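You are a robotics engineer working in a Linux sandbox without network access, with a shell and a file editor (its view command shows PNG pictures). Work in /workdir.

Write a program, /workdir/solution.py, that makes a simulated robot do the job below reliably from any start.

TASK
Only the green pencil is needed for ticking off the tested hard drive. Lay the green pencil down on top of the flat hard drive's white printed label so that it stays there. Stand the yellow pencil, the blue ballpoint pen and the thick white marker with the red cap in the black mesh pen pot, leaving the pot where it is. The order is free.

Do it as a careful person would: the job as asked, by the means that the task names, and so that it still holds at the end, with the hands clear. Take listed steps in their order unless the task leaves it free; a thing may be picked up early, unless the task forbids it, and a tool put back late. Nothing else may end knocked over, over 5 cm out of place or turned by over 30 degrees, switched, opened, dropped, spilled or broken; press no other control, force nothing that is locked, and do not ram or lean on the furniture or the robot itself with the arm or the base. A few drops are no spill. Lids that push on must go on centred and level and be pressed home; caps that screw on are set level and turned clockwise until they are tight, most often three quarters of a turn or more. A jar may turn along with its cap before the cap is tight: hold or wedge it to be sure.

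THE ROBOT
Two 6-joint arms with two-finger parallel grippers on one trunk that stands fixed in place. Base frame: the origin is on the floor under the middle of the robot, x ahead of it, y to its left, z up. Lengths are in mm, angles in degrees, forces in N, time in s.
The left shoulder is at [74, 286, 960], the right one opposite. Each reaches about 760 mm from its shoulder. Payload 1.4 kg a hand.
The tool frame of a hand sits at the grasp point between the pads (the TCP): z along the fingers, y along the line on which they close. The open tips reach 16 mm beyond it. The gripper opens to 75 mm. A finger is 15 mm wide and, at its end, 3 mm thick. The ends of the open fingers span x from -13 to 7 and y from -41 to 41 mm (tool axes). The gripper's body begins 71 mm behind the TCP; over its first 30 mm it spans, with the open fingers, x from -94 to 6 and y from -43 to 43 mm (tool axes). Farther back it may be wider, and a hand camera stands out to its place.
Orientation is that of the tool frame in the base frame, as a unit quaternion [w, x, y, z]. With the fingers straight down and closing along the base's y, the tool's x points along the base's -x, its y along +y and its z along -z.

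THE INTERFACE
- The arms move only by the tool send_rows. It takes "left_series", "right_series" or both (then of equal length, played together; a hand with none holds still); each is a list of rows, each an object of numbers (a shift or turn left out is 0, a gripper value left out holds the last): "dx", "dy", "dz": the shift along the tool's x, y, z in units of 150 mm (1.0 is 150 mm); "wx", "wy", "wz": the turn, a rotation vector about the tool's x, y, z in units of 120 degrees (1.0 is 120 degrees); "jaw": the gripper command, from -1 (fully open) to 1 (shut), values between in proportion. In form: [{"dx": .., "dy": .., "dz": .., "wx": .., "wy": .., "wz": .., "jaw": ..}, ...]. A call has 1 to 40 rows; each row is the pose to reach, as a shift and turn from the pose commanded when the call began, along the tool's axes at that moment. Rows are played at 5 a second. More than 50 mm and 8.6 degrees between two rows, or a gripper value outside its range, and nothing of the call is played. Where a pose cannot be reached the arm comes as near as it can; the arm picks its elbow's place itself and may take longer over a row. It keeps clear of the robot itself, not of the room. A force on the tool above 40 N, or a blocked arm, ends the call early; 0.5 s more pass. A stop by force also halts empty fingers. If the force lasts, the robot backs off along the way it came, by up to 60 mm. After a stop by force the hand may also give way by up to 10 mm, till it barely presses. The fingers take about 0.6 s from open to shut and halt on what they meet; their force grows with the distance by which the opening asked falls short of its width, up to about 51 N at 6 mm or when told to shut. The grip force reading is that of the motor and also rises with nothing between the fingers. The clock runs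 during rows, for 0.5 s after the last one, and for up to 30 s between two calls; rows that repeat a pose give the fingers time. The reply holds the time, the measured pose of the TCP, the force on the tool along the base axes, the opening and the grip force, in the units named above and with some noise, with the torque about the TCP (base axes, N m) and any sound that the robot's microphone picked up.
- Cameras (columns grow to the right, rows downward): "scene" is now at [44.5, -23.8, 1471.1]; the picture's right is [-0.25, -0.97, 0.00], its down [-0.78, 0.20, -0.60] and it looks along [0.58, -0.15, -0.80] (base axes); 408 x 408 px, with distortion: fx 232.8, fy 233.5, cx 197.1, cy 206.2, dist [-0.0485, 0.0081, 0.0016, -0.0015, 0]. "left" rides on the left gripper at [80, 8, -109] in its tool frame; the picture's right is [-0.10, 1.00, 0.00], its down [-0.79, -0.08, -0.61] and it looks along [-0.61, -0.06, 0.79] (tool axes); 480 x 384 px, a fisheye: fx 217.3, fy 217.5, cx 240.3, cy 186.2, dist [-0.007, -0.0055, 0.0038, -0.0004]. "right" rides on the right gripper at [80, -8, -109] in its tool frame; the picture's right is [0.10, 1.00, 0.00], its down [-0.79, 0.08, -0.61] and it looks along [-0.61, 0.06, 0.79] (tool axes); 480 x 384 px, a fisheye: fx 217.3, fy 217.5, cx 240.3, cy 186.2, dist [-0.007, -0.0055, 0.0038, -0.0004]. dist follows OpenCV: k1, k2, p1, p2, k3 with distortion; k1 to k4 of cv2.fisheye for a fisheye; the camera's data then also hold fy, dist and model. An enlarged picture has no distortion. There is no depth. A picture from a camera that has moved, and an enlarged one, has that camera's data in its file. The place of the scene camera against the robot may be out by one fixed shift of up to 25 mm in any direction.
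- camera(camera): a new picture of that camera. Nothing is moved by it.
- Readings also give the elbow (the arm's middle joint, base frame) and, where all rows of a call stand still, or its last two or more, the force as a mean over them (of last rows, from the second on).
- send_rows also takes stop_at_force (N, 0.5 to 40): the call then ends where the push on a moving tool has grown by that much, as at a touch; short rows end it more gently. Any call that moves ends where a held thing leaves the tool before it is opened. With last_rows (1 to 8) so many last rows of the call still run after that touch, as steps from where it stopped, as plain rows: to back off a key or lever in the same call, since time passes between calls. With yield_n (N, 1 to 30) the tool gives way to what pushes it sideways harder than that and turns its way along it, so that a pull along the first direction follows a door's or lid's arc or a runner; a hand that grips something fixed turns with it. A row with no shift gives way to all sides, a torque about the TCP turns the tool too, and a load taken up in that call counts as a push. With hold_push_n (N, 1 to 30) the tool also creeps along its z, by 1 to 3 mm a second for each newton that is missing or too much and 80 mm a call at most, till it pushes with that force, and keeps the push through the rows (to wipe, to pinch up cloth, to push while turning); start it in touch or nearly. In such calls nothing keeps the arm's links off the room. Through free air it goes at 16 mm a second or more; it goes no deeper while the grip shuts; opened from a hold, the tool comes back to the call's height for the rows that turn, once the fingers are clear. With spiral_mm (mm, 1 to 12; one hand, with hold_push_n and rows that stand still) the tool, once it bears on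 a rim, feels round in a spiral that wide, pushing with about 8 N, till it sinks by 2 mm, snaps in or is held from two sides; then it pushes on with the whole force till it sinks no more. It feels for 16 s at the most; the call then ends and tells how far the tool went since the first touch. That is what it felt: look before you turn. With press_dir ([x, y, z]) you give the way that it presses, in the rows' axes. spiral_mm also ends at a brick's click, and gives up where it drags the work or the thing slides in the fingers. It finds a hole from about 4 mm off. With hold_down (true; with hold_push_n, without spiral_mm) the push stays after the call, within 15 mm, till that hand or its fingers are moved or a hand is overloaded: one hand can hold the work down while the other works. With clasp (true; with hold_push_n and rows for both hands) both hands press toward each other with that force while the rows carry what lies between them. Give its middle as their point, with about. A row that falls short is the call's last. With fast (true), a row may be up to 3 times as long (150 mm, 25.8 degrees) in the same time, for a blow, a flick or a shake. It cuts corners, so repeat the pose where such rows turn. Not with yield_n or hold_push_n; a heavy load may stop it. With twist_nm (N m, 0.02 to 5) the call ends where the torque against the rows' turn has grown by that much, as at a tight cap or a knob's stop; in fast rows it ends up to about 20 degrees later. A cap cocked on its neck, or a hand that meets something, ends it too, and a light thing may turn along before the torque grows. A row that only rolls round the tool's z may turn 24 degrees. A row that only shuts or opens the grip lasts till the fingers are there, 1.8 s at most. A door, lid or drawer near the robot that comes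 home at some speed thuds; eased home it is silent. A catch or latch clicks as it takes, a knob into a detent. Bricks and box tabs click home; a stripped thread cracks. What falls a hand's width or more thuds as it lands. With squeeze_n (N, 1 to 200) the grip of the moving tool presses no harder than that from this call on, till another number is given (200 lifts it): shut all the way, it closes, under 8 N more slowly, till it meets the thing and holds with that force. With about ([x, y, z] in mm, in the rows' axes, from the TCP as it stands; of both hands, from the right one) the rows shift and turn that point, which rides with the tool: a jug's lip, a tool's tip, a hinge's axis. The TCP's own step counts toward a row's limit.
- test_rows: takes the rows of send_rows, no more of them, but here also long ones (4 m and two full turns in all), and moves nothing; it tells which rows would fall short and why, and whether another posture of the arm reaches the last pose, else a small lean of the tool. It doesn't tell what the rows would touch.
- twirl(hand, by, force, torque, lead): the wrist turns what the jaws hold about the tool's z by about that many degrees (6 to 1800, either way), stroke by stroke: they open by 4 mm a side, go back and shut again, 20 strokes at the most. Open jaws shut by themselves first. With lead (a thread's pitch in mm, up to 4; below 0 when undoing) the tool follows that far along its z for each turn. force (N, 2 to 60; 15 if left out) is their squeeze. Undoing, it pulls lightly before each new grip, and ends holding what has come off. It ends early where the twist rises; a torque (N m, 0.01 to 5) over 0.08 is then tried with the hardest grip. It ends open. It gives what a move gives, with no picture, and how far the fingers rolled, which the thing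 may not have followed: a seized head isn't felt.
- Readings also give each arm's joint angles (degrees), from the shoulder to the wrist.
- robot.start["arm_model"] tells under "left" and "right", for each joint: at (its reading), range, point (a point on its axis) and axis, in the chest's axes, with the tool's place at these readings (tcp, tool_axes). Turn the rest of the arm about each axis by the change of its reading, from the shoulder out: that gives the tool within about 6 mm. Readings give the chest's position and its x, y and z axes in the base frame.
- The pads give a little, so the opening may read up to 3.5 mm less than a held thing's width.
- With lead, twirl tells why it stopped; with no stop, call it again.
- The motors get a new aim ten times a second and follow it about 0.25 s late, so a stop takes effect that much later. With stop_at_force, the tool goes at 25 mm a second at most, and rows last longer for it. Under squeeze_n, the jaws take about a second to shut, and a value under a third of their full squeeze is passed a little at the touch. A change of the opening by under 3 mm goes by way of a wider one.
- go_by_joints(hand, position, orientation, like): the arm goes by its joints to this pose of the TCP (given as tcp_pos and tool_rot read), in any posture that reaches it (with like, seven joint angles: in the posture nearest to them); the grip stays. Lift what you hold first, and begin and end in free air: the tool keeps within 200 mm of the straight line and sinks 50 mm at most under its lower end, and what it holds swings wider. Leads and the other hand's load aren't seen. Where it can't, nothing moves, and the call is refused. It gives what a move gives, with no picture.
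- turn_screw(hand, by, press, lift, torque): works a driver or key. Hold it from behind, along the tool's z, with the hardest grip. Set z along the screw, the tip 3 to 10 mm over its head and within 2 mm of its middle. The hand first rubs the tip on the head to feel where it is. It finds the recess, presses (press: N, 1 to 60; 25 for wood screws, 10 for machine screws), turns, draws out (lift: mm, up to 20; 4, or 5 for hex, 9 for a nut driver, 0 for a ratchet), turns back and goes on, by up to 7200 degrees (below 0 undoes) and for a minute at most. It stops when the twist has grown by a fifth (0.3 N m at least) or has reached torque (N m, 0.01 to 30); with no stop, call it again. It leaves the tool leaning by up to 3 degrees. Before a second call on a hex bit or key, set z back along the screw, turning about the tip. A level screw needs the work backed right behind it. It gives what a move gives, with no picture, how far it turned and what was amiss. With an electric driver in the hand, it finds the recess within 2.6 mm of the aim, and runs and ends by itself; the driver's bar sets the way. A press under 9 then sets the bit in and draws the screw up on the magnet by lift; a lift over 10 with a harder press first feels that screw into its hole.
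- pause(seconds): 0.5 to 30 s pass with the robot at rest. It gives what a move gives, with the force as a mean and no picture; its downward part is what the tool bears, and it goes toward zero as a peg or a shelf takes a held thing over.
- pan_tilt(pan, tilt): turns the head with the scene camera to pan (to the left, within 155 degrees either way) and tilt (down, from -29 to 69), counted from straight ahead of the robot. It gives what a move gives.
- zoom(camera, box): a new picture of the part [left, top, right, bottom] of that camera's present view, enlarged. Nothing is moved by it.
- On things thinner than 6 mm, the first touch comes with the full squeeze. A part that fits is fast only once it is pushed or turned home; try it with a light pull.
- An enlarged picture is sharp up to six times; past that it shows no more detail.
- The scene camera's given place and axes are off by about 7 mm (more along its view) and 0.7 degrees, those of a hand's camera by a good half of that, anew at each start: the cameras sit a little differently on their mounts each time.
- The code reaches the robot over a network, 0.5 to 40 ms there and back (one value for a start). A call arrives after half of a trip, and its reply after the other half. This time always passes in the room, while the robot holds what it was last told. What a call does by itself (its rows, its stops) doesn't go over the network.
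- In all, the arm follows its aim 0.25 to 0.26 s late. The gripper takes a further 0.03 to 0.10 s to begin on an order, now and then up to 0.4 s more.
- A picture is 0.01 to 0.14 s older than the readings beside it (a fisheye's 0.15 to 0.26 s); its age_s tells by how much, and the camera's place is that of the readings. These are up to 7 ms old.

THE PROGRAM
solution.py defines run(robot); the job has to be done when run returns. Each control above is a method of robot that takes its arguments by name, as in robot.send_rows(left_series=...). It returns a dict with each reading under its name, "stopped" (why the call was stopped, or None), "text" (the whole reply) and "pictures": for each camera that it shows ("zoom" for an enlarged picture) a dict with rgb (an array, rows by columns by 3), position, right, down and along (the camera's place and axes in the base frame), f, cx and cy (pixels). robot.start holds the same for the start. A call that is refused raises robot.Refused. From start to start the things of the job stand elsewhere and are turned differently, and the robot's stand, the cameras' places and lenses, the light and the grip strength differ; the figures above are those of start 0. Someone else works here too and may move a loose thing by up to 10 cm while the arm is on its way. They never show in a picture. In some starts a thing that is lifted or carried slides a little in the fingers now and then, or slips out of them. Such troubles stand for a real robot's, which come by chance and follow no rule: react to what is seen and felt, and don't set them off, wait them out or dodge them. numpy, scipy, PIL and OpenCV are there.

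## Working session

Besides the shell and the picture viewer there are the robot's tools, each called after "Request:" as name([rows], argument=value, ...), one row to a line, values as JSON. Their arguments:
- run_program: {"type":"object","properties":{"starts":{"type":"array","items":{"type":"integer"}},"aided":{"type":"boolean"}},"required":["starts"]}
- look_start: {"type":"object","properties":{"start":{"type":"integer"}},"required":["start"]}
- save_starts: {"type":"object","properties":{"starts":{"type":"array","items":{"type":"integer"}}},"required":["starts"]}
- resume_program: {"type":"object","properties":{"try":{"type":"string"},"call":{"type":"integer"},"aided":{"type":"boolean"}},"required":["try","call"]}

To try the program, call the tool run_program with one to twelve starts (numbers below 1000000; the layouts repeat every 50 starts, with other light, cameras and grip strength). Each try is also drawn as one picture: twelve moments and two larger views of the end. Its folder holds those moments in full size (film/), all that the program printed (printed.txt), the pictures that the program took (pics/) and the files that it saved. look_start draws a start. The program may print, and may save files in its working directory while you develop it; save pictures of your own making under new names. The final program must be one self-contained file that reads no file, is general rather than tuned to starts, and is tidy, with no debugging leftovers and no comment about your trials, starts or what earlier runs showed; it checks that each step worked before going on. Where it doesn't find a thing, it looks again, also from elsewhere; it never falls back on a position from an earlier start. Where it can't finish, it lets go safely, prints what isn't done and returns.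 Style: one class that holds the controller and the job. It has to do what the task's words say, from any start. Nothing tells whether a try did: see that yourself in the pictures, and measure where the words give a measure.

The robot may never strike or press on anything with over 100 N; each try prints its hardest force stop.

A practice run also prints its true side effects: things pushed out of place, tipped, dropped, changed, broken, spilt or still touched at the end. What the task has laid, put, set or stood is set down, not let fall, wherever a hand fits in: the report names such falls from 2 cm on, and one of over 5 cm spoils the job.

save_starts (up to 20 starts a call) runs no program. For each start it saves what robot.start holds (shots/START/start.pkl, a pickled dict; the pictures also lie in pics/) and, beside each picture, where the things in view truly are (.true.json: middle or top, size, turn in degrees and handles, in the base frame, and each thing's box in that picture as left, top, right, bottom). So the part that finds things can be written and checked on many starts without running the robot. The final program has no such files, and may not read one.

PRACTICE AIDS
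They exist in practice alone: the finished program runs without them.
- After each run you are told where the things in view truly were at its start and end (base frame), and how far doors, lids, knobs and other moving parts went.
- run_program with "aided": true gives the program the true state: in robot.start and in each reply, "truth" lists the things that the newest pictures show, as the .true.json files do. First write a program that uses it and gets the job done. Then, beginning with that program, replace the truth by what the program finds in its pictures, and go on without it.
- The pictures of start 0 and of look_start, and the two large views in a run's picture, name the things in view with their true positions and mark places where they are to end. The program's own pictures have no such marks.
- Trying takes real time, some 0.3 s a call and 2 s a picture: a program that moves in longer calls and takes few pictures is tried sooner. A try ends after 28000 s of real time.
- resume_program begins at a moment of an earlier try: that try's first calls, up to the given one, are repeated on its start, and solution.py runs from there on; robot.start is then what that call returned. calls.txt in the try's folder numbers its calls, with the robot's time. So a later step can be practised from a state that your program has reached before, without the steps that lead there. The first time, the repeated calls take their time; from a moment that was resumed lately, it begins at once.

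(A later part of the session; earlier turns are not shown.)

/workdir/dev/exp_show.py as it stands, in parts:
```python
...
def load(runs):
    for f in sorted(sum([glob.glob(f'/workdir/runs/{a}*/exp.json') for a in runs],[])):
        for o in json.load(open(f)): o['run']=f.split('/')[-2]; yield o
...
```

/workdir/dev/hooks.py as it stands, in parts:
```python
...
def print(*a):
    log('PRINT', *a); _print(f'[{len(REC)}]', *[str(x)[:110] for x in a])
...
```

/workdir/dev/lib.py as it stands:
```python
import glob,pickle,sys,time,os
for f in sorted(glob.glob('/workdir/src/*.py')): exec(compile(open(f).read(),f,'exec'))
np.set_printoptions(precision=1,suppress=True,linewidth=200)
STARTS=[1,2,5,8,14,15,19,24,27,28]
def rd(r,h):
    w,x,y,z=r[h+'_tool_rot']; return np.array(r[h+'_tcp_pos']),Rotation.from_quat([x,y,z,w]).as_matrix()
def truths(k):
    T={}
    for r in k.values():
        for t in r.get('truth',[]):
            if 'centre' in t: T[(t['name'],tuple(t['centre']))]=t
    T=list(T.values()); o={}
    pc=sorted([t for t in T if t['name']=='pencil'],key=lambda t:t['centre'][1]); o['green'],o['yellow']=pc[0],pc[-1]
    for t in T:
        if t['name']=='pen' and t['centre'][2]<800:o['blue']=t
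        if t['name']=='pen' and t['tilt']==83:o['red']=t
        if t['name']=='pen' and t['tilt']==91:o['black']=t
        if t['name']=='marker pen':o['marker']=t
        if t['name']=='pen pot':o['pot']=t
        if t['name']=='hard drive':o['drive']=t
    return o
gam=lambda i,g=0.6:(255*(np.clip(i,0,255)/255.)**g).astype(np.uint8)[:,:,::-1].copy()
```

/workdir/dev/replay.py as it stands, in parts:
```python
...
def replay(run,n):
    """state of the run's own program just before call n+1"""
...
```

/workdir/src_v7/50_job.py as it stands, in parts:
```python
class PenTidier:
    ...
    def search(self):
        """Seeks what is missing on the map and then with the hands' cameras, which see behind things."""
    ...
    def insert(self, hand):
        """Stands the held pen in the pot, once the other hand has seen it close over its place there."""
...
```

View /workdir/runs/040_start250/film.png

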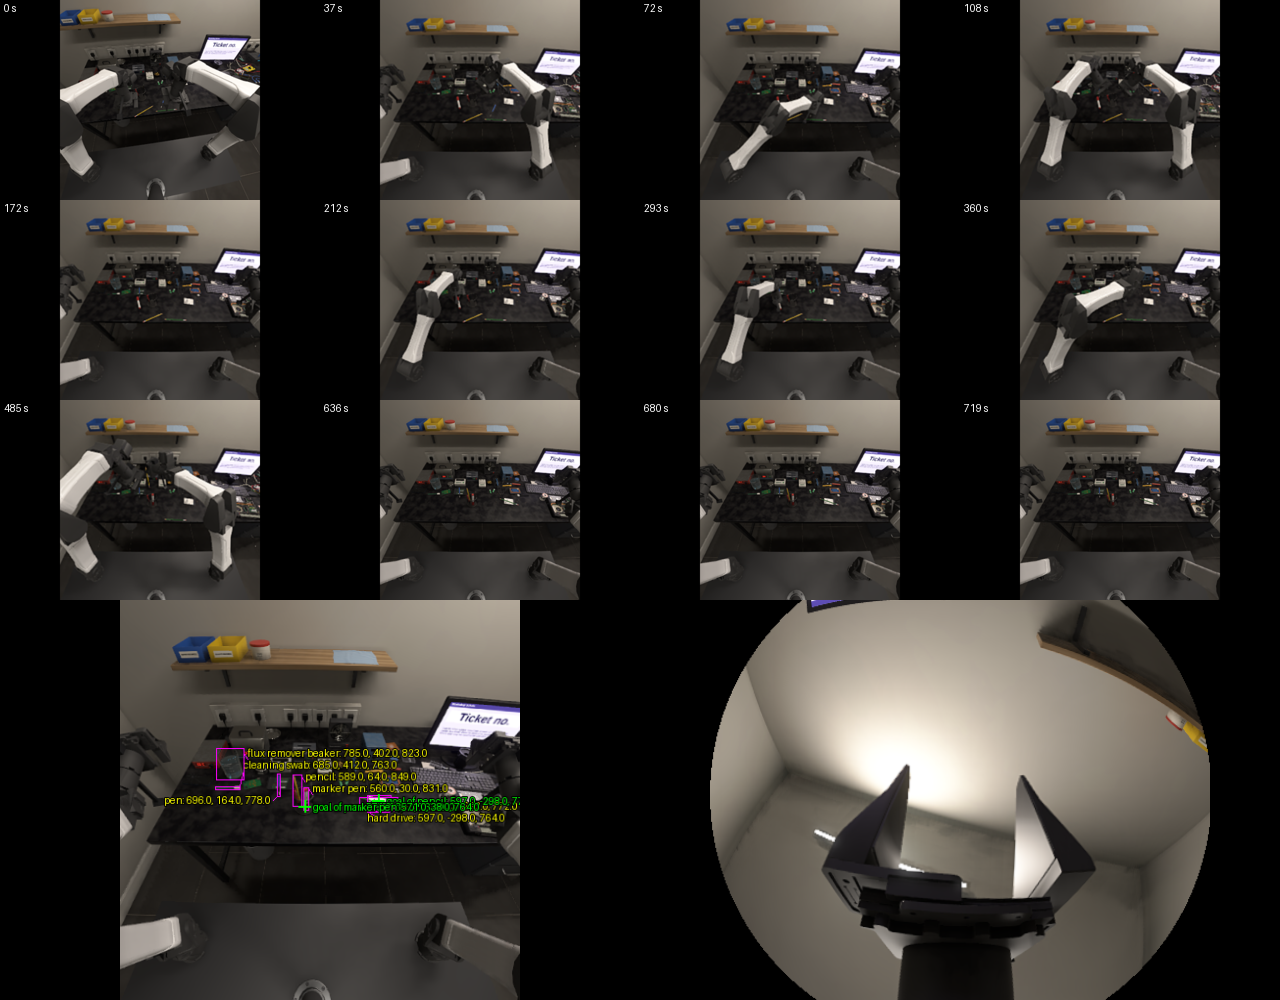

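```bash
cd /workdir && cat dev/trace.py; cat dev/touches.py; python - <<'E'
import pickle,numpy as np
np.set_printoptions(precision=1,suppress=True,linewidth=200)
st,REC=pickle.load(open('runs/040_start250/rec.pkl','rb'))
for i in range(24,45):
    n,kw,r=REC[i]
    rows=kw.get('left_series')
    print(i+1,n,len(rows) if rows else '',r.get('t'),r.get('left_tcp_pos'),r.get('left_force'),r.get('left_gripper_width'),r.get('left_joint angles'), ('step z %.1f'%(150*np.linalg.norm([rows[-1][k] for k in('dx','dy','dz')]))) if rows else '')
E
```

```text
exec(open('dev/lib.py').read())
start,REC=pickle.load(open(f'runs/{sys.argv[1]}/rec.pkl','rb')); a,b=int(sys.argv[2]),int(sys.argv[3])
aim={h:rd(start,h) for h in OTHER}
for i,(n,kw,r) in enumerate(REC,1):
    if n=='send_rows':
        h='left' if 'left_series' in kw else 'right'; row=kw[h+'_series'][-1]; p,R=aim[h]
        d=R@np.array([row[k] for k in('dx','dy','dz')])*150; aim[h]=(p+d,R@turn(np.array([row[k] for k in('wx','wy','wz')])*120))
        if r['stopped']: aim[h]=rd(r,h)
        if a<=i<=b: print(i,h[0],len(kw[h+'_series']),'cmd',d,'at',rd(r,h)[0],'lag',rd(r,h)[0]-aim[h][0],'dq',inverse(h,*rd(r,h))[0]-inverse(h,*aim[h])[0],'F',r[h+'_force'],'w',r[h+'_gripper_width'],r['stopped'] or '')
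    elif a<=i<=b and len(sys.argv)>4:
        print(i,n,[(t['name'],t['centre'],t['tilt']) for t in r.get('truth',[]) if 'centre' in t and t['centre'][2]>800 and 'pen' in t['name']])
exec(open('dev/lib.py').read())
for run in sys.argv[1:]:
    start,REC=pickle.load(open(f'runs/{run}/rec.pkl','rb')); aim={h:rd(start,h) for h in OTHER}; last={h:rd(start,h)[0] for h in OTHER}; seq=[]; prev=[]
    for i,(n,kw,r) in enumerate(REC,1):
        if n!='send_rows': continue
        h='left' if 'left_series' in kw else 'right'; row=kw[h+'_series'][-1]; p,R=aim[h]
        d=R@np.array([row[k] for k in('dx','dy','dz')])*150; aim[h]=(p+d,R@turn(np.array([row[k] for k in('wx','wy','wz')])*120))
        if r['stopped']: aim[h]=rd(r,h)
        at=rd(r,h)[0]; lag=(at-aim[h][0])[2]
        if 1.5<np.linalg.norm(d)<3.1 and d[2]<-1.4: seq.append(f"{last[h][2]-at[2]:.1f}/{lag:.1f}/{r[h+'_force'][2]:.0f}")
        else:
            if seq: print(i,h[0],' '.join(prev[-3:]),'|',' '.join(seq[-7:])); seq=[]
            prev.append(f'{lag:.0f}')
        last[h]=at
25 send_rows  41.8 [471.6, 449.5, 1167.6] [2.0, 1.5, 1.2] 75.0 [-23.3, -16.2, 0.0, 129.6, -32.9, 81.4, 1.1] 
26 send_rows 27 55.8 [466.5, -138.0, 861.1] [-5.8, 7.3, -0.3] 75.0 [49.2, 60.8, 0.0, 43.8, 42.6, 101.8, 17.7] step z 667.8
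27 send_rows 4 57.1 [465.8, -138.1, 830.3] [1.4, -0.2, 1.8] 75.0 [49.3, 62.5, 0.0, 47.4, 38.0, 102.2, 18.0] step z 32.2
28 camera  None None None None None 
29 send_rows 3 61.1 [465.5, -137.5, 826.7] [-2.7, 4.1, 0.1] 26.5 [49.3, 63.1, 0.0, 46.9, 38.4, 102.4, 18.0] step z 0.0
30 send_rows 3 62.2 [457.9, -138.5, 806.1] [5.5, -7.6, -0.6] 26.5 [49.2, 63.1, 0.0, 51.2, 34.6, 100.1, 19.0] step z 6.5
31 send_rows 2 63.2 [460.9, -142.2, 808.8] [3.1, -4.2, -2.1] 26.5 [49.0, 62.8, 0.0, 51.6, 33.2, 99.3, 19.0] step z 5.6
32 send_rows 3 64.3 [462.9, -144.1, 802.6] [8.5, -10.5, -1.2] 26.5 [49.0, 62.8, 0.0, 53.6, 29.9, 99.4, 19.2] step z 12.9
33 send_rows 2 65.3 [461.6, -143.0, 798.5] [4.2, -5.6, -0.2] 26.5 [49.0, 62.8, 0.0, 54.3, 29.4, 99.4, 19.2] step z 2.5
34 send_rows 2 66.2 [462.6, -143.8, 798.4] [3.2, -5.5, -0.5] 26.5 [49.0, 62.9, 0.0, 54.4, 29.0, 99.4, 19.2] step z 2.5
35 send_rows 2 67.1 [462.5, -143.4, 796.5] [3.5, -3.7, -0.6] 26.5 [49.0, 62.9, 0.0, 54.8, 28.5, 99.4, 19.2] step z 2.5
36 send_rows 2 68.1 [462.9, -143.9, 795.3] [2.9, -2.6, 0.4] 26.5 [49.0, 62.9, 0.0, 55.1, 28.0, 99.4, 19.2] step z 2.5
37 send_rows 2 69.0 [463.5, -144.5, 795.6] [1.6, -4.3, 0.2] 26.5 [49.0, 62.9, 0.0, 55.1, 27.8, 99.4, 19.2] step z 2.5
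38 send_rows 2 70.0 [464.4, -145.1, 796.2] [2.7, -3.2, 0.6] 26.5 [49.0, 62.9, 0.0, 55.2, 27.4, 99.4, 19.2] step z 2.5
39 send_rows 2 70.9 [464.5, -145.9, 795.6] [5.4, -5.4, -0.4] 26.5 [49.0, 62.9, 0.0, 55.3, 27.1, 99.4, 19.2] step z 2.5
40 send_rows 2 71.8 [463.5, -143.9, 794.8] [-1.8, 1.7, -0.9] 26.5 [48.9, 62.9, 0.0, 55.3, 27.6, 99.4, 19.2] step z 6.8
41 send_rows 3 74.0 [463.9, -144.4, 795.8] [-0.7, 0.3, -0.1] 8.0 [48.9, 62.9, 0.0, 55.2, 27.7, 99.2, 19.2] step z 0.0
42 send_rows 9 76.3 [463.1, -143.4, 874.0] [-1.4, 1.1, -2.1] 8.0 [48.9, 59.8, 0.0, 43.0, 43.5, 99.1, 19.2] step z 85.0
43 send_rows 27 81.3 [531.9, 141.2, 953.8] [-3.4, 1.7, -1.2] 0.0 [22.1, 26.6, 0.0, 82.8, 40.3, 113.9, 66.8] step z 334.4
44 send_rows 2 82.3 [531.9, 140.8, 954.0] [-1.4, 1.4, -0.9] 0.0 [22.1, 26.6, 0.0, 82.7, 40.3, 113.9, 66.9] step z 0.0
45 go_by_joints  83.0 [532.0, 141.0, 953.4] [-1.5, 0.6, -1.5] 0.0 [22.1, 26.6, 0.0, 82.9, 40.2, 113.9, 66.9] 
```

```bash
cd /workdir && cat dev/replay.py dev/mk_replay.py dev/t_map.py dev/t_34.py; cat src/30_things.py
```

```text
import pickle,sys,os
class Stop(BaseException): pass
def replay(run,n):
    """state of the run's own program just before call n+1"""
    g={}; src=open(f'/workdir/runs/{run}/solution.py').read().split('# ---- development hooks')[0]; exec(compile(src,'sol','exec'),g)
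    start,REC=pickle.load(open(f'/workdir/runs/{run}/rec.pkl','rb'))
    class R:
        Refused=KeyError; i=0
        def __getattr__(s,name):
            def f(**kw):
                if s.i>=n: raise Stop()
                assert REC[s.i][0]==name,(s.i,name,REC[s.i][0]); s.i+=1; return REC[s.i-1][2]
            return f
    r=R(); r.start=start; j=g['PenTidier'](r)
    try: j.work()
    except Stop: pass
    return j,g,REC
"""mk_replay.py RUNDIR LOGINDEX VARIANT : solution.py that replays the release after that log index."""
import sys,pickle
run,i,variant=sys.argv[1],int(sys.argv[2]),sys.argv[3]
start,REC=pickle.load(open(f'/workdir/runs/{run}/rec.pkl','rb'))
zs={}
for n,kw,r in REC[:i]:
    if n=='zoom': zs[kw['camera']]=kw
hand=[k for k in REC[i][1] if k.endswith('_series')][0]
other='left' if hand.startswith('right') else 'right'
Z=[zs['scene'],zs[other]]
calls=[(n,kw) for n,kw,r in REC[i:i+3]]
src=f'''
import cv2,numpy as np
Z={Z!r}
C={calls!r}
H={hand!r}
V={variant!r}
def run(robot):
    rows=[]; h=H[:-7]
    def shot():
        ims=[robot.zoom(**z)['pictures']['zoom']['rgb'] for z in Z]
        rows.append(np.vstack([cv2.resize((255*(np.asarray(i)/255.)**.7).astype(np.uint8)[:,:,::-1],(200,200) if 'steps' in V else (400,400)) for i in ims]))
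    shot()
    R=C[1][1][H]; up={{k:v/90 for k,v in R[-1].items()}}
    p0=np.array(robot.start[h+'_tcp_pos']); out=[]
    if 'lift' in V:
        for k in range(12):
            r=robot.send_rows(**{{H:[{{k:v*2.5 for k,v in up.items()}}]*2}}); d=np.array(r[h+'_tcp_pos'])-p0; out.append(round(d[2],1))
            if d[2]>1.0: break
        print(out,d.round(1)); shot()
    if 'soft' in V:
        r=robot.send_rows(**{{H:[dict(jaw=1.0)]*5}},squeeze_n=2); print(r[h+'_gripper_width'],r[h+'_grip_force'],(np.array(r[h+'_tcp_pos'])-p0).round(1)); shot()
    if 'steps' in V:
        for o in (3.5,5,6,7,8,9,10):
            r=robot.send_rows(**{{H:[dict(jaw=1-2*o/75)]*2}}); print(o,r['t'],r[h+'_gripper_width'],r[h+'_grip_force'],(np.array(r[h+'_tcp_pos'])-p0).round(1)); shot()
    r=robot.send_rows(**C[0][1]); print(r[h+'_gripper_width'],(np.array(r[h+'_tcp_pos'])-p0).round(1)); shot()
    robot.send_rows(**C[1][1]); shot()
    cv2.imwrite('replay.png',np.hstack(rows))
'''
open('/workdir/solution.py','w').write(src)
# offline: rebuild the first survey of a run from its pics/ and draw clutter
exec(open('dev/lib.py').read())
import json
def pic(f):
    d=json.load(open(f+'.json')); d['rgb']=cv2.imread(f+'.png')[:,:,::-1].copy(); return as_view(d)
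def survey_of(run):
    fs=sorted(f[:-5] for f in glob.glob(f'runs/{run}/pics/*.json') if 'true' not in f)
    i=[k for k,f in enumerate(fs) if f.endswith('scene') and not f.endswith('000_scene')][0]
    scene=pic(fs[i]); tiles=[pic(f) for f in fs[i+1:i+1+len(tile_boxes(scene))]]
    class R: start=pickle.load(open('shots/0/start.pkl','rb'))
    j=PenTidier(R()); j.now=dict(R.start)
    for h,sg in(('left',1),('right',-1)):
        x,y,z,w=Rotation.from_matrix(tool_axes(np.array(15*sg),np.array(100))).as_quat(); j.now[h+'_tcp_pos']=[470,450*sg,1170]; j.now[h+'_tool_rot']=[w,x,y,z]; j.aim[h]=j.reading(h)
    j.scene_lift=(scene['position'][2]-BENCH_Z)*(1/map_scale(top_view(tiles))-1)
    for v in [scene,*tiles]: v['position']=v['position']+j.scene_lift*UP
    j.scene=scene; j.map=top_view(tiles); j.edge=find_front_edge(j.map); j.pot_seen=j.note_pot([j.map]); j.note_things(j.map)
    return j
def drawn(j):
    im=gam(j.map['rgb']); C=j.clutter; e=j.edge
    for p in C[np.argsort(C[:,2])]:
        h=(p[2]-760)/136; cv2.circle(im,(int(p[1]+600),int(p[0]-280)),2,(255*(1-h),0,255*h),-1)
    cv2.line(im,(0,int(e[0]-600*e[1]-280)),(1200,int(e[0]+600*e[1]-280)),(0,255,0))
    return im[::-1,::-1]
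if __name__=='__main__':
    j=survey_of(sys.argv[1]); print(j.edge,j.pot,j.label,{k:(p['centre'],bearing(p['direction'])) for k,p in j.lying.items()})
    cv2.imwrite('/tmp/p.png',drawn(j))
exec(open('dev/t_map.py').read().split("if __name__")[0])
j=survey_of('030_start34')
for h in OTHER: j.error[h]=(np.array([-33,-10,0.]),np.eye(3))
for k,c in(('red',(550,95,835)),('black',(602,117,835))):
    c=np.array(c)+[-31,-10,0.]; j.standing[k]=dict(centre=c,direction=-unit(UP+0.12*unit((c-j.pot)*[1,1,0])))
t0=time.time(); j.tries['blue']=1; g=j.plan('blue'); print({k:v for k,v in g.items() if k!='spots'},g['spots'] is not None,time.time()-t0)
c,(p,R)=j.best_pick(g,j.around_pen(g['hand'],'blue')); print(c,p,R)


# ---------------------------------------------------------------- finding things
# A pen's pose is (centre, direction); the direction points to its tip or cap.


def edge_field(grey):
    """The run of the edges in an image, as (cos, sin) of twice their angle, fading where they are weak."""
    across, down = (cv2.Sobel(blur(grey, 0.7), cv2.CV_32F, *order) / 8 for order in ((1, 0), (0, 1)))
    return np.dstack([down ** 2 - across ** 2, -2 * across * down]) / (across ** 2 + down ** 2 + 4e-4)[..., None]


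def doubled(v):
    v = unit(v)
    return np.stack([v[..., 0] ** 2 - v[..., 1] ** 2, 2 * v[..., 0] * v[..., 1]], -1)


def colours(view):
    """How much each pixel shows of each colour that the things have, from 0 to 1."""
    if "colours" not in view:
        rgb = blur(view["rgb"].astype(np.float32), 0.6)
        lit = rgb[rgb.max(-1) > 6]
        cast = np.median(lit / lit.mean(-1, keepdims=True), axis=0) ** 0.6
        dark = min(np.percentile(lit.mean(-1), 35), 70)
        r, g, b = np.moveaxis(rgb / cast, -1, 0)
        low, high = np.minimum(np.minimum(r, g), b), np.maximum(np.maximum(r, g), b)

        def share(excess, start, full, of=np.maximum(high, blur(high, 3))):
            return np.clip((excess / (of + 15) - start) / (full - start), 0, 1)

        maps = dict(red=share(r - np.maximum(g, b) - (g - b).clip(0), 0.08, 0.38),
                    yellow=share(np.minimum(r, g) - b - (g - r).clip(0), 0.18, 0.45),
                    green=share(g - np.maximum(r, b), 0.06, 0.28, high), blue=share(b - np.maximum(r, g), 0.09, 0.28),
                    white=np.clip((low - 1.8 * dark) / (dark + 20), 0, 1) * (1 - share(high - low, 0.2, 0.32)),
                    light=np.clip((high - 1.4 * dark) / (1.5 * dark + 15), 0, 1), vivid=share(high - low, 0.2, 0.4),
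                    dark=blur(log_grey(view), 1.2) * -4, outline=edge_field(log_grey(view)))
        view["colours"] = {name: image.astype(np.float32) for name, image in maps.items()}
    return view["colours"]


def part_scores(view, kind, centres, directions, spacing=2.0, parts=None):
    """For each pose of a pen and each of its parts, how well the part stands out there (1 at best)."""
    pen, maps = PENS[kind], colours(view)
    sideways = unit(np.cross(directions, centres - view["position"]))[..., None, :]
    scores = []
    for start, end, radius, colour, _ in parts or pen["parts"]:
        count = max(2, round((end - start) / spacing))
        beyond = np.arange(spacing / 2, 6, spacing)
        along = start + (np.arange(count) + 0.5) * (end - start) / count
        stations = np.concatenate([along, start - beyond, end + beyond]) - pen["length"] / 2
        axis = centres[..., None, :] + stations[:, None] * directions[..., None, :]
        middle = project(view, axis)
        side = project(view, axis + sideways) - middle

        def strips(name, offsets):
            return np.stack([sample(maps[name], middle + offset * side) for offset in offsets])

        if colour == "outline":
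            run = doubled(middle[..., count - 1:count, :] - middle[..., :1, :])
            scores.append((strips(colour, (-radius, radius)) * run).sum(-1).mean(0)[..., :count].mean(-1))
            continue
        inner = strips(colour, np.array([-0.65, 0, 0.65]) * radius)
        if colour == "dark":
            ridge = inner.mean(0) - strips(colour, (-radius - 2.5, radius + 2.5)).max(0)
            scores.append(ridge.clip(0, 1)[..., :count].mean(-1))
            continue
        if colour not in ("white", "light"):
            glare = strips("white", np.array([-0.65, 0, 0.65]) * radius)
            inner = np.maximum(inner, glare * np.maximum(inner.max(0), 0.25 * (colour == "green")))
        inner, outer = inner.mean(0), strips(colour, (-radius - 3, radius + 3)).mean(0)
        spill = inner[..., count:].sum(-1) * spacing / (end - start) * (0.6 if colour != "light" else 0)
        scores.append((inner - outer)[..., :count].mean(-1) - spill)
    return np.stack(scores, -1)


def pen_score(views, kind, centres, directions, spacing=2.0):
    weights = [part[4] for part in PENS[kind]["parts"]]
    return sum(part_scores(view, kind, centres, directions, spacing) @ weights for view in views) / len(views)


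def climb(score, start, steps, rounds=6):
    """Pattern search for the greatest score(rows of parameters), with shrinking steps."""
    best, steps = np.array(start, float), np.array(steps, float)
    pattern = np.stack(combinations(*[(0, -1, 1)] * len(best)), -1)
    for _ in range(rounds):
        for _ in range(6):
            values = score(best + pattern * steps)
            best = best + pattern[values.argmax()] * steps
            if values.argmax() == 0:
                break
        steps = steps * 0.6
    return best, values.max()


def settle_lying_pen(view, kind, centre, heading):
    """The best fit of a lying pen near a guess: a dict of centre, direction, score and the parts' scores."""
    def place(x):
        return centre + x[..., :1] * level(heading) + x[..., 1:2] * level(heading + 90), level(heading + x[..., 2])

    x, score = climb(lambda x: pen_score([view], kind, *place(x)), np.zeros(3), [2, 1, 1.2])
    return dict(centre=place(x)[0], direction=place(x)[1], score=score, parts=part_scores(view, kind, *place(x)))


def find_lying_pen(view, kind, farthest):
    """The pen as it lies on the bench, up to a greatest x; or None."""
    pen = PENS[kind]
    start, end, _, colour, _ = pen["parts"][0]
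    image = colours(view)[colour]
    seeds = map_points(BENCH_Z + pen["radius"], 2).reshape(-1, 3)
    seeds = seeds[(sample(image, project(view, seeds)) > 0.3) & (seeds[:, 0] < farthest)]
    if len(seeds) == 0:
        return None
    flanks = [sum(sample(image, project(view, seeds + side * (pen["radius"] + 4) * level(angle))) for side in (-1, 1))
              for angle in (0, 45, 90, 135)]
    ridge = sample(image, project(view, seeds)) - np.min(flanks, 0) / 2
    seeds = seeds[np.argsort(-ridge)[:3000:2]]
    angles = np.arange(0, 360, 4.0)
    centres = seeds[:, None] + level(angles) * (pen["length"] - start - end) / 2
    scores = pen_score([view], kind, centres, np.broadcast_to(level(angles), centres.shape), spacing=11.0)
    fits = []
    for _ in range(5):
        i, j = np.unravel_index(scores.argmax(), scores.shape)
        scores[(np.linalg.norm(centres - centres[i, j], axis=-1) < 25) & (level(angles) @ level(angles[j]) > 0)] = -1
        fits.append(settle_lying_pen(view, kind, centres[i, j], angles[j]))
    fits = [fit for fit in fits if fit["score"] > 0.45 and fit["parts"][1:].max() > 0.15]
    return max(fits, key=lambda fit: fit["score"], default=None)


def pencil_scale(view, pencil):
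    """How long the pencil's painted part looks, as a share of its true length."""
    ends = []
    for station, inward in zip(PENCIL_PAINT, (1, -1)):
        along = station - PENS["green"]["length"] / 2 + inward * np.arange(-5, 12, 0.1)
        across = np.cross(UP, pencil["direction"]) * np.linspace(-1.5, 1.5, 5)[:, None, None]
        strip = pencil["centre"] + 3.3 * UP + along[:, None] * pencil["direction"] + across
        profile = sample(view["rgb"], project(view, strip)).mean(0)
        gap = np.linalg.norm(profile - profile[-50:].mean(0), axis=-1)
        rise = (gap[:-20] - gap[20:]) / (gap[20:] + 40)
        near = slice(max(rise[:90].argmax() - 5, 0), rise[:90].argmax() + 25)
        slope = (-np.gradient(gap))[near].clip(0) ** 2
        ends.append(slope @ along[near] / (slope.sum() + 1e-9))
    return (ends[1] - ends[0]) / (PENCIL_PAINT[1] - PENCIL_PAINT[0])


def map_scale(view):
    """How large the top view shows things, by the pencils."""
    pencils = [find_lying_pen(view, kind, find_front_edge(view)[0] + WORK_DEPTH) for kind in ("yellow", "green")]
    scales = np.clip([pencil_scale(view, pencil) for pencil in pencils if pencil is not None], 0.95, 1.05)
    return (scales.sum() + 0.3) / (len(scales) + 0.3)


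def find_pot(views):
    """The pot's middle on the bench and how well its two rings show there (1 at best)."""
    total = 0.0
    offsets = np.stack(np.meshgrid(np.arange(-44, 45.0), np.arange(-44, 45.0)), -1)
    for radius, height in POT_RINGS:
        points = map_points(height)
        band = np.exp(-0.5 * ((np.linalg.norm(offsets, axis=-1) - radius) / 1.2) ** 2)
        kernel = -doubled(offsets) * (band / band.sum())[..., None]
        for view in views:
            field = edge_field(sample(log_grey(view), project(view, points))) * in_picture(view, points)[..., None]
            total = total + sum(cv2.filter2D(field[..., k], -1, kernel[..., k]) for k in (0, 1)) / (2 * len(views))
    points = map_points(BENCH_Z)
    i, j = np.unravel_index(total[1:-1, 1:-1].argmax(), np.subtract(total.shape, 2))
    shift = [peak_offset(total[i:i + 3, j + 1]), peak_offset(total[i + 1, j:j + 3]), 0]
    return points[i + 1, j + 1] + np.clip(shift, -1, 1), total[i + 1, j + 1]


def aimed_at_pot(view, pot):
    """A list of the view, turned so that it shows the pot right in its place; empty if it shows it elsewhere."""
    seen, score = find_pot([view])
    heading = bearing(pot - view["position"])
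    beyond, aside = level(heading + np.array([0, 90])) @ (seen - pot)
    if score < 0.33 or abs(aside) > 4 or not -5 < beyond < 7.5:
        return []
    return [moved(view, view["position"], np.array([0, 0, heading - bearing(seen - view["position"]), 0, 0, 0]))]


def label_score(view, centres, headings):
    """How well the drive's label fits at each pose: evenly light inside, and darker just outside each of its sides."""
    def brightness(places):
        points = (centres[..., None, None, :] + places[..., :1] * level(headings)[..., None, None, :]
                  + places[..., 1:] * level(headings + 90)[..., None, None, :])
        return sample(view["rgb"], project(view, points)).min(-1).astype(np.float32)

    def along_sides(depths):
        return brightness(np.concatenate([sides * LABEL_SIZE / 2 - depth * np.trunc(sides) for depth in depths], 1))

    steps = np.linspace(-0.85, 0.85, 12)
    sides = np.array([[np.roll([sign, step], axis) for step in steps] for axis in (0, 1) for sign in (-1, 1)])
    face = brightness(np.stack(combinations(steps, steps), -1)[None] * LABEL_SIZE / 2)
    white = np.percentile(face, 75, axis=-1, keepdims=True) + 5

    def shade(values):
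        return (np.abs(values / white - 1) / 0.3 - 0.15).clip(0, 1).mean(-1)

    contrast = shade(along_sides((-1.5, -4))) - shade(along_sides((1.5, 4)))
    return (contrast.mean(-1) + contrast.min(-1)) / 2 - shade(face)[..., 0]


def settle_label(view, centre, heading):
    """The best fit of the label near a guess: a dict of centre, heading of its long side and score."""
    x, score = climb(lambda x: label_score(view, x[..., :3] * [1, 1, 0] + DRIVE_TOP * UP, x[..., 2]),
                     [centre[0], centre[1], heading], [2, 2, 3])
    return dict(centre=np.array([x[0], x[1], DRIVE_TOP]), heading=x[2], score=score)


def find_label(view):
    """The label on the hard drive, or None."""
    points = map_points(DRIVE_TOP, 2)
    white = sample(colours(view)["white"], project(view, points))
    patches = blur(white, 10) - blur(white, 30)
    fits = []
    for i, j in np.argwhere((patches == ndimage.maximum_filter(patches, 15)) & (patches > 0.15)):
        x, y, headings = combinations(np.arange(-15, 16, 3), np.arange(-15, 16, 3), np.arange(0, 180, 6))
        centres = points[i, j] + np.stack([x, y, 0 * x], -1)
        best = label_score(view, centres, headings).argmax()
        fits.append(settle_label(view, centres[best], headings[best]))
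    return max([fit for fit in fits if fit["score"] > 0.4], key=lambda fit: fit["score"], default=None)


def on_label(label, point):
    """A point's place along and across the label, from its middle."""
    return level(label["heading"] + np.array([0, 90])) @ (point - label["centre"])


def drive_points(label, height):
    along, across = combinations(*[np.linspace(-size / 2, size / 2, 16) for size in DRIVE_SIZE])
    offsets = np.stack([along, across], 1) @ level(label["heading"] + np.array([0, 90]))
    return label["centre"] * [1, 1, 0] + offsets + height * UP


def shows_label(view, label):
    """Whether a view, in which the label may be partly hidden, shows it in the same place."""
    seen = settle_label(view, label["centre"], label["heading"])
    white = sample(colours(view)["white"], project(view, drive_points(label, DRIVE_TOP))).mean()
    return white > 0.2 and np.linalg.norm(seen["centre"] - label["centre"]) < 8


def pen_axis(kind, pen, spacing=4.0):
    half = PENS[kind]["length"] / 2
    return pen["centre"] + np.linspace(-half, half, round(2 * half / spacing))[:, None] * pen["direction"]


def standing_pose(kind, pot, foot, top):
    """Centre and way up of a pen in the pot, from its offsets (x, y) on the floor and at the height of the rim."""
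    foot = pot + np.insert(foot, 2, POT_FLOOR - BENCH_Z, -1)
    up = unit(pot + np.insert(top, 2, POT_RIM - BENCH_Z, -1) - foot)
    return foot + up * PENS[kind]["length"] / 2, up


def crowding(kind, centres, directions, taken):
    """How deep a pen would reach into the pens in taken."""
    others = cKDTree(np.concatenate([pen_axis(*item) for item in taken.items()] + [np.zeros((1, 3))]))
    line = centres[..., None, :] + np.linspace(-60, 60, 5)[:, None] * directions[..., None, :]
    return (PENS[kind]["radius"] + 5 - others.query(line)[0]).clip(0).mean(-1)


def find_standing_pen(views, kind, pot, taken):
    """The best fit of a pen that stands in the pot, apart from the pens in taken: centre, direction and score."""
    room = POT_INSIDE - PENS[kind]["radius"] + 1

    def score(x, sign, spacing):
        centres, ups = standing_pose(kind, pot, x[..., :2], x[..., 2:])
        foot, top = np.linalg.norm(x[..., :2], axis=-1), np.linalg.norm(x[..., 2:], axis=-1)
        misplaced = crowding(kind, centres, ups, taken) + (foot - room - 2).clip(0) + (top - room).clip(0)
        return pen_score(views, kind, centres, sign * ups, spacing) - 0.05 * misplaced + 0.001 * top

    disc = np.stack(combinations(np.arange(-32, 33, 8), np.arange(-32, 33, 8)), -1)
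    disc = disc[np.linalg.norm(disc, axis=1) <= room + 1]
    radius, angle = combinations(np.array([0.3, 0.6, 0.8, 0.98]) * room, np.arange(0, 360, 9))
    tops = radius[:, None] * level(angle)[:, :2]
    starts = np.hstack([np.repeat(disc, len(tops), 0), np.tile(tops, (len(disc), 1))])
    fits = []
    for sign in (-1, 1):
        start = starts[score(starts, sign, 10.0).argmax()]
        x, value = climb(lambda x: score(x, sign, 4.0), start, [4, 4, 2, 2], rounds=4)
        centre, up = standing_pose(kind, pot, x[:2], x[2:])
        fits.append(dict(centre=centre, direction=sign * up, score=value))
    return max(fits, key=lambda fit: fit["score"])


def find_leaning_pen(views, kind, pot, taken):
    """The same for a pen that hardly shows: it is sought only leaning on the rim, and rather far from the others."""
    angle, foot, top = combinations(np.arange(0, 360, 2), (16, 20, 24), (31, 33))
    out = level(angle)[:, :2]
    centres, ups = standing_pose(kind, pot, foot[:, None] * out, top[:, None] * out)
    scores = pen_score(views, kind, centres, -ups)
    company = sum(np.exp(-np.linalg.norm(centres - pen["centre"], axis=1) / 30) for pen in taken.values())
    best = (scores - 0.5 * company).argmax()
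    return dict(centre=centres[best], direction=-ups[best], score=scores[best])


def find_held_pen(views, kind, pen, grip, axes):
    """The best fit of a pen near where it is taken to be, if it may have shifted or swung about the grip; None unless
    it shows there from two sides. Its outline counts too, as its colours fade against a light background."""
    across = np.cross(pen["direction"], axes[:, 1])
    outline = [(12, PENS[kind]["length"] - 16, PENS[kind]["radius"], "outline", 1.0)]

    def place(x):
        spin = turn(x[..., 3:4] * axes[:, 1] + x[..., 4:5] * across)
        shift = x[..., :3] @ np.stack([pen["direction"], axes[:, 1], across])
        return grip + shift + apply(spin, pen["centre"] - grip), apply(spin, pen["direction"])

    def shown(x, spacing):
        return np.array([0.65 * pen_score([view], kind, *place(x), spacing)
                         + 0.35 * part_scores(view, kind, *place(x), spacing, outline)[..., 0] for view in views])

    def score(x, spacing):
        return shown(x, spacing).mean(0) - ((x / [150, 130, 130, 300, 40]) ** 2).sum(-1)

    shifts = np.arange(-28, 29, 4)
    starts = np.stack(combinations([0], shifts, shifts, np.arange(-48, 49, 4), [-4, 0, 4]), -1)
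    scores, fits = score(starts, 14.0), []
    for _ in range(3):
        start = starts[scores.argmax()]
        scores[np.abs(starts - start).max(1) < 9] = -1
        fits.append(climb(lambda x: score(x, 4.0), start, [6, 2, 2, 1.5, 1.5], rounds=5))
    x, value = max(fits, key=lambda fit: fit[1])
    if parallax([view for view, clear in zip(views, shown(x, 4.0) > 0.36) if clear], grip) < 0.4:
        return None
    return dict(centre=place(x)[0], direction=place(x)[1], score=value)


def find_front_edge(view):
    """The bench's front edge, as x at y = 0 and its slope: the farthest long straight line before the things."""
    rise = np.abs(np.gradient(blur(sample(log_grey(view), project(view, map_points(BENCH_Z))), 1.0), axis=0))
    x, slope = np.meshgrid(np.arange(300, 500.0), np.linspace(-0.06, 0.06, 41), indexing="ij")
    y = np.arange(-420, 421, 10.0)
    rows = x[..., None] + slope[..., None] * y - MAP_CORNER[0]
    strength = np.percentile(sample(rise, np.stack([y - MAP_CORNER[1] + 0 * rows, rows], -1)), 25, axis=-1)
    i = np.nonzero(strength.max(1) > 0.6 * strength.max())[0].max()
    return x[i, 0], slope[0, strength[i].argmax()]


def find_clutter(view, known, edge):
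    """Points on the outside of whatever may stand where the top view shows neither bare bench nor a known thing."""
    def disc(size):
        return cv2.getStructuringElement(cv2.MORPH_ELLIPSE, (size, size))

    grey = blur(log_grey(view), 1.2)
    sharp = np.hypot(*np.gradient(grey))
    points = map_points(BENCH_Z)
    bench = points[..., 0] > edge[0] + edge[1] * points[..., 1] + 6
    shown = cv2.erode((view["rgb"].max(-1) > 0).astype(np.uint8), disc(9)) > 0
    busy = (sharp > 5.5 * np.median(sharp[bench & shown])) | (colours(view)["vivid"] > 0.5) | ~shown
    spared = np.zeros(grey.shape, np.uint8)
    for outline in known:
        cv2.fillConvexPoly(spared, cv2.convexHull(project(view, outline).astype(np.int32)), 1)
    mask = (busy & bench & (cv2.dilate(spared, disc(19)) == 0)).astype(np.uint8)
    _, labels, stats, _ = cv2.connectedComponentsWithStats(mask)
    mask &= (stats[:, cv2.CC_STAT_AREA] > 220)[labels]
    mask = ndimage.binary_fill_holes(cv2.morphologyEx(mask, cv2.MORPH_CLOSE, disc(15)))
    mask = cv2.morphologyEx(mask.astype(np.uint8), cv2.MORPH_OPEN, disc(11))
    grid = np.stack([map_points(BENCH_Z + height, 8) for height in range(0, 140, 8)], 2)
    pixels = project(view, grid).clip(0, np.subtract(mask.shape[::-1], 1))
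    solid = np.logical_and.accumulate(sample(mask, pixels) > 0, axis=2)
    return grid[solid & ~ndimage.binary_erosion(solid, border_value=1)]
```

```bash
cd /workdir && cat > dev/t_250.py <<'E'
import sys; sys.path.insert(0,'dev')
from replay import replay
import pickle,numpy as np,cv2,os
j,g,REC=replay('040_start250',69)
state={k:v for k,v in j.__dict__.items() if k!='robot'}
pickle.dump(state,open('/tmp/s250.pkl','wb'))
im=(255*(j.map['rgb'].clip(0,255)/255.)**.6).astype(np.uint8)[:,:,::-1].copy(); raw=im.copy()
C=j.clutter
for p in C[np.argsort(C[:,2])]:
    h=(p[2]-760)/136; cv2.circle(im,(int(p[1]+600),int(p[0]-280)),2,(255*(1-h),0,255*h),-1)
for p in g['pen_axis']('blue',j.lying['blue']): cv2.circle(im,(int(p[1]+600),int(p[0]-280)),1,(0,255,0),-1)
print(j.lying['blue'],j.edge,j.error)
out=np.hstack([a[250:600,600:950][::-1,::-1] for a in(raw,im)])
cv2.imwrite('/tmp/p.png',cv2.resize(out,None,fx=2,fy=2))
E
time python dev/t_250.py; ls runs/040_start250/dbg_4*
```

```text
Trying again: the left hand has lost the blue ballpoint pen
Trying again: no way to reach the blue ballpoint pen
{'centre': array([729.97648285, 169.8149325 , 765.        ]), 'direction': array([-0.99049341, -0.13756016,  0.        ]), 'score': np.float64(0.9066472852318073), 'parts': array([0.98495507, 0.74596239, 0.37477005])} (np.float64(408.0), np.float64(0.009000000000000008)) {'left': (array([10.86543715, 15.89736988,  0.11511972]), array([[ 0.99783358, -0.00193894,  0.06576008],
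       [ 0.00414185,  0.99943417, -0.03337942],
       [-0.06565815,  0.03357948,  0.99727701]])), 'right': (array([ 6.59807764, -2.5836214 ,  6.94569014]), array([[ 0.99894363,  0.00628087, -0.0455212 ],
       [-0.00867674,  0.99857654, -0.05262699],
       [ 0.04512586,  0.05296637,  0.99757617]]))}
runs/040_start250/dbg_411_look.jpg
runs/040_start250/dbg_447_look.jpg
runs/040_start250/dbg_467_look.jpg
real	0m36.741s
user	0m37.480s
sys	0m0.944s
```

View /tmp/p.png

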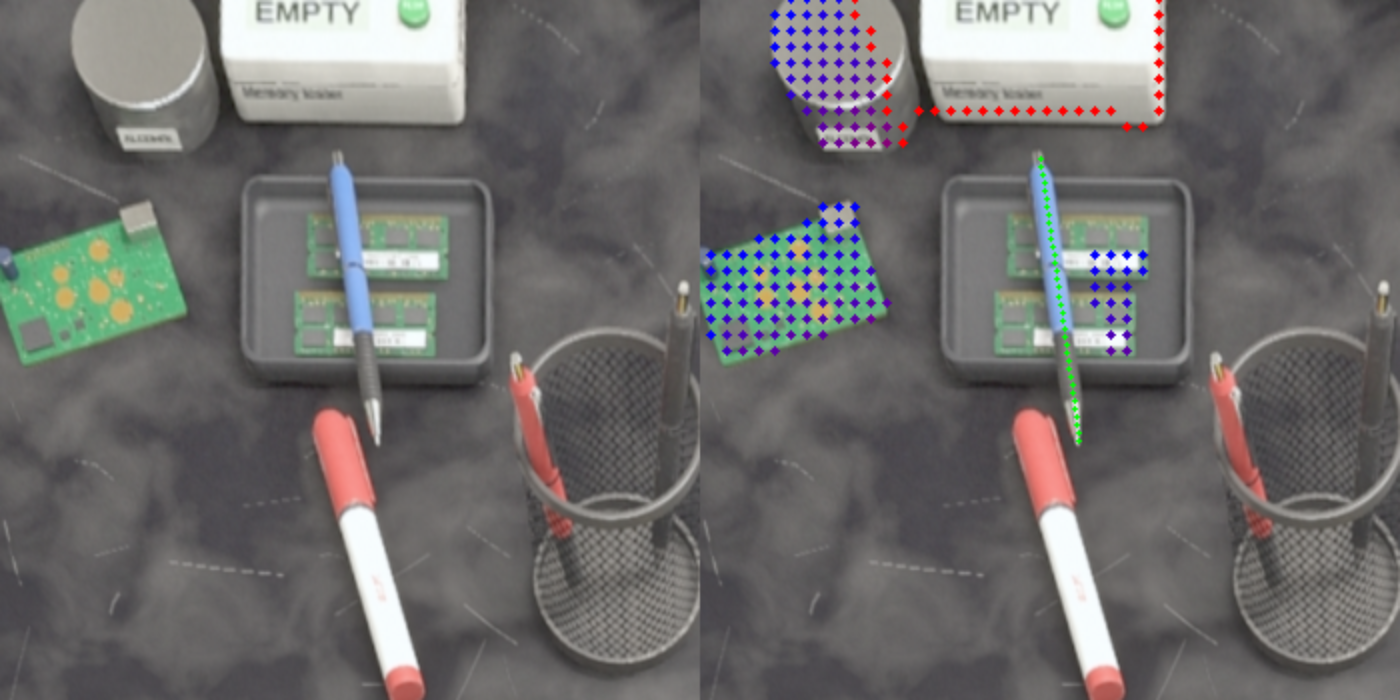

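```bash
cd /workdir && cut -c1-220 runs/040_start282/log.txt | grep -v "  look" | grep -v "survey\|  seen\|grip " | head -60; ls runs/040_start282/dbg_*pot*; grep -h "PRINT Trying" runs/0[1-4]*/log.txt | sed 's/^\[[0-9]*\] //' | sort | uniq -c | sort -rn
```

```text
[15] mount left [-0.8  1.1  3.9]
[16] mount right [ 1.7  1.7 -1.6]
[23] VIEW REJECTED [ 494.2 -185.6 1000.3] [-4.2 -3.6  0. ]
[26] standing red 0.89 26@136>32@132 4deg ; black 0.22 24@-50>31@-50 4deg 
[28] PLAN blue right -1 pitch -30.0 restage skew 0 8s
[47] touch [4.1 0.7 4.4] [ 0.3 -1.5 -0.1] F [-2.3, -0.4, 2.4] lag 10.8
[62] touch [1.9 0.3 2.9] [ 0.4 -0.5 -0.1] F [-4.5, -2.9, 2.4] lag 10.1
[77] PLAN blue left 1 pitch 10.0  skew 0 5s
[89] touch [-0.3 -0.   3.1] [ 0.3  0.4 -0.1] F [-2.0, 1.3, 2.8] lag 7.0
[91]   insertion cost 1.3 gap 7 az -64 tilt 90 way [0.  0.1 1. ]
[100] held blue 0.76 [0.65, 0.86, 0.77] shift [-6.7  1.4  6.3] 2.4deg 
[100]   insertion cost 2.0 gap 7 az -64 tilt 90 way [0.  0.1 1. ]
[117] touch [-0.2 -1.4  6.1] [-0.  -0.8 -0.2] F [-2.1, 0.5, 2.3] lag 9.5
[117]   release blue 2@-2>23@70 14deg 
[140] standing black 0.22 24@-50>31@-50 4deg ; red 0.84 26@136>32@132 4deg ; blue 0.62 0@90>31@82 18deg 
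[142] PLAN marker left 1 pitch 10.0  skew 0 2s
[159] touch [4.2 1.9 4.6] [ 0.3 -1.   0. ] F [-4.8, -1.2, 3.3] lag 6.5
[161]   insertion cost 2.0 gap 10 az 20 tilt 81 way [-0. -0.  1.]
[169] VIEW REJECTED [ 227.8 -207.9  987.9] [7.3 4.7 0. ]
[172] held marker 0.51 [0.37, 0.51] shift [ -7.3 -12.   -0.3] 1.6deg 
[172]   insertion cost 3.4 gap 10 az 20 tilt 81 way [-0. -0.  1.]
[190] touch [ 1.8 -1.5  1.9] [-0.2 -0.8 -0.1] F [-3.3, 0.1, 2.1] lag 7.5
[190]   release marker 19@-116>21@-121 2deg 
[213] standing black 0.22 24@-50>31@-50 4deg ; red 0.80 26@136>32@132 4deg ; blue 0.62 0@90>31@82 18deg ; marker 0.71 23@-117>23@-111 2deg 
[215] PLAN yellow left 1 pitch -20.0  skew 0 0s
[228] touch [ 0.8 -0.3  2.9] [-0.  -0.1 -0.1] F [3.3, -1.1, 2.7] lag 10.1
[230]   insertion cost 1.7 gap 8 az -56 tilt 109 way [0.1 0.  1. ]
[239] held yellow 0.75 [0.73, 0.75, 0.72] shift [-7.6 -2.3  5. ] 0.9deg 
[239]   insertion cost 2.8 gap 7 az -56 tilt 109 way [0.1 0.  1. ]
[258] touch [-0.  -1.2  7.3] [-0.4 -2.3 -0.2] F [1.8, 1.0, 1.0] lag 8.4
[258]   release yellow 23@12>28@19 4deg 
[281] standing black 0.22 24@-50>31@-50 4deg ; red 0.82 22@126>32@130 6deg ; blue 0.44 34@-76>29@106 34deg ; marker 0.75 23@-117>23@-111 2deg ; yellow 0.43 36@-39>31@87 32deg 
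[283] PLAN green right 1 pitch -38.0  skew 0 0s
[296] touch [-0.9 -0.1  1.2] [-0.2  0.3 -0.2] F [-1.1, 0.6, 2.9] lag 9.3
[311] touch [ 1.4 -0.4  1.2] [ 0.  -0.1 -0.2] F [0.2, 0.9, 2.4] lag 9.8
[326] PRINT Done.
runs/040_start282/dbg_026_pot.jpg
runs/040_start282/dbg_140_pot.jpg
runs/040_start282/dbg_213_pot.jpg
runs/040_start282/dbg_281_pot.jpg
     20 PRINT Trying again: no way to reach the blue ballpoint pen
     14 PRINT Trying again: the label is not where it was
      9 PRINT Trying again: the left hand has lost the blue ballpoint pen
      8 PRINT Trying again: no way to reach the green pencil
      7 PRINT Trying again: no clear way for the right arm
      6 PRINT Trying again: no clear way for the left arm
      5 PRINT Trying again: the left hand has lost the white marker
      4 PRINT Trying again: no way to stand the blue ballpoint pen in the pot
      3 PRINT Trying again: the blue ballpoint pen is out of this grip's reach
      2 PRINT Trying again: the right hand has lost the pen
      2 PRINT Trying again: the right hand has lost the blue ballpoint pen
      2 PRINT Trying again: the left hand has lost the yellow pencil
      2 PRINT Trying again: something is in the way of the left hand
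      2 PRINT Trying again: no way to stand the white marker in the pot
      2 PRINT Trying again: no way to reach the yellow pencil
      1 PRINT Trying again: the white marker does not show in the hand
      1 PRINT Trying again: the pot is not where it was
      1 PRINT Trying again: the left hand has missed the yellow pencil
      1 PRINT Trying again: the left hand has missed the blue ballpoint pen
      1 PRINT Trying again: the blue ballpoint pen is not where it was
      1 PRINT Trying again: stopped in row 2 (right hand): the force on the tool passed its limit at 40 N (the readings are from after the stop); the commanded pose is now the measured one
      1 PRINT Trying again: stopped in row 14 (left hand): the held thing left the tool; the commanded pose is now the measured one
      1 PRINT Trying again: something is in the way of the right hand
```

```bash
cd /workdir && grep -h "  seen \(blue\|marker\|yellow\|green\)" runs/0{15,16,17,29,32,40}_*/log.txt | python -c "
import sys,re,numpy as np
A=[]
for l in sys.stdin:
    m=re.search(r'seen (\w+) ([-\d.]+) \[(.*)\] ([-\d.]+)',l); d=np.array(m[3].split(),float); a=(float(m[4])+180)%360-180
    A.append((float(m[2]),np.linalg.norm(d)+0.5*abs(np.radians(a))*75))
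A=np.array(A); print(len(A),np.percentile(A[:,1],[50,90,95,99]).round(1),np.sort(A[:,1])[-20:].round(1),np.sort(A[:,0])[:10])
"; sed -n '/def on_plane/,/^$/p' src/10_geometry.py src/20_pictures.py
```

```text
396 [ 2.2  5.4  7.9 29.1] [ 9.1 13.5 15.8 16.9 24.4 25.3 26.9 27.  27.6 27.8 27.9 28.  28.3 28.3
 28.8 29.1 29.3 29.5 29.6 29.8] [0.5  0.5  0.5  0.5  0.5  0.56 0.57 0.57 0.58 0.58]
def on_plane(origin, rays, height):
    return origin + rays * ((height - origin[2]) / rays[..., 2:])
```

```bash
cd /workdir && grep "  seen \(blue\|marker\|yellow\|green\)" runs/0{15,16,17,29,32,40}_*/log.txt | python -c "
import sys,re,numpy as np
for l in sys.stdin:
    m=re.search(r'seen (\w+) ([-\d.]+) \[(.*)\] ([-\d.]+)',l); d=np.array(m[3].split(),float); a=(float(m[4])+180)%360-180
    if np.linalg.norm(d)+abs(np.radians(a))*40>6.5: print(l.strip()[5:])
"
```

```text
015_start20/log.txt:[146]   seen marker 0.89 [ 4.3 -4.7  0. ] 1.4
016_start100/log.txt:[191]   seen marker 0.91 [-3.7 -5.3  0. ] -0.4
016_start124/log.txt:[327]   seen green 0.85 [4.9 2.9 0. ] -2.7
032_start34/log.txt:[219]   seen marker 0.83 [  5.3 -12.3   0. ] 0.2
040_start250/log.txt:[222]   seen marker 0.84 [-3.6 -5.8  0. ] 0.3
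040_start250/log.txt:[411]   seen blue 0.81 [23.5  1.9  0. ] 1.2
040_start250/log.txt:[447]   seen blue 0.84 [15.2 -3.4  0. ] 0.3
040_start250/log.txt:[467]   seen blue 0.81 [16.2 -0.9  0. ] 1.1
040_start257/log.txt:[229]   seen marker 0.93 [-2.7 -5.4  0. ] -1.4
040_start282/log.txt:[31]   seen blue 0.84 [1.7 6.9 0. ] -3.0
040_start284/log.txt:[26]   seen yellow 0.58 [ -5.  -28.2   0. ] -1.3
040_start284/log.txt:[26]   seen yellow 0.58 [ -4.5 -26.3   0. ] -361.7
040_start284/log.txt:[26]   seen yellow 0.58 [ 7.1 25.6  0. ] -357.8
040_start284/log.txt:[84]   seen yellow 0.50 [ -4.6 -25.6   0. ] -1.5
040_start284/log.txt:[84]   seen yellow 0.50 [ -4.8 -27.6   0. ] -361.7
040_start284/log.txt:[84]   seen yellow 0.50 [ 6.8 25.9  0. ] 2.4
040_start284/log.txt:[140]   seen yellow 0.59 [ -4.  -25.6   0. ] -1.5
040_start284/log.txt:[140]   seen yellow 0.58 [ -4.4 -26.4   0. ] -361.8
040_start284/log.txt:[140]   seen yellow 0.59 [ 7.3 25.8  0. ] -357.8
040_start284/log.txt:[211]   seen yellow 0.59 [ -4.7 -26.    0. ] -361.8
040_start284/log.txt:[211]   seen yellow 0.59 [ -5.9 -27.5   0. ] 2.5
040_start284/log.txt:[211]   seen yellow 0.60 [ 5.1 23.6  0. ] -1.7
040_start284/log.txt:[284]   seen yellow 0.58 [ -5.  -28.2   0. ] -1.5
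040_start284/log.txt:[284]   seen yellow 0.59 [ 6.9 26.4  0. ] -357.7
040_start284/log.txt:[284]   seen yellow 0.59 [ -4.4 -27.8   0. ] -361.7
```

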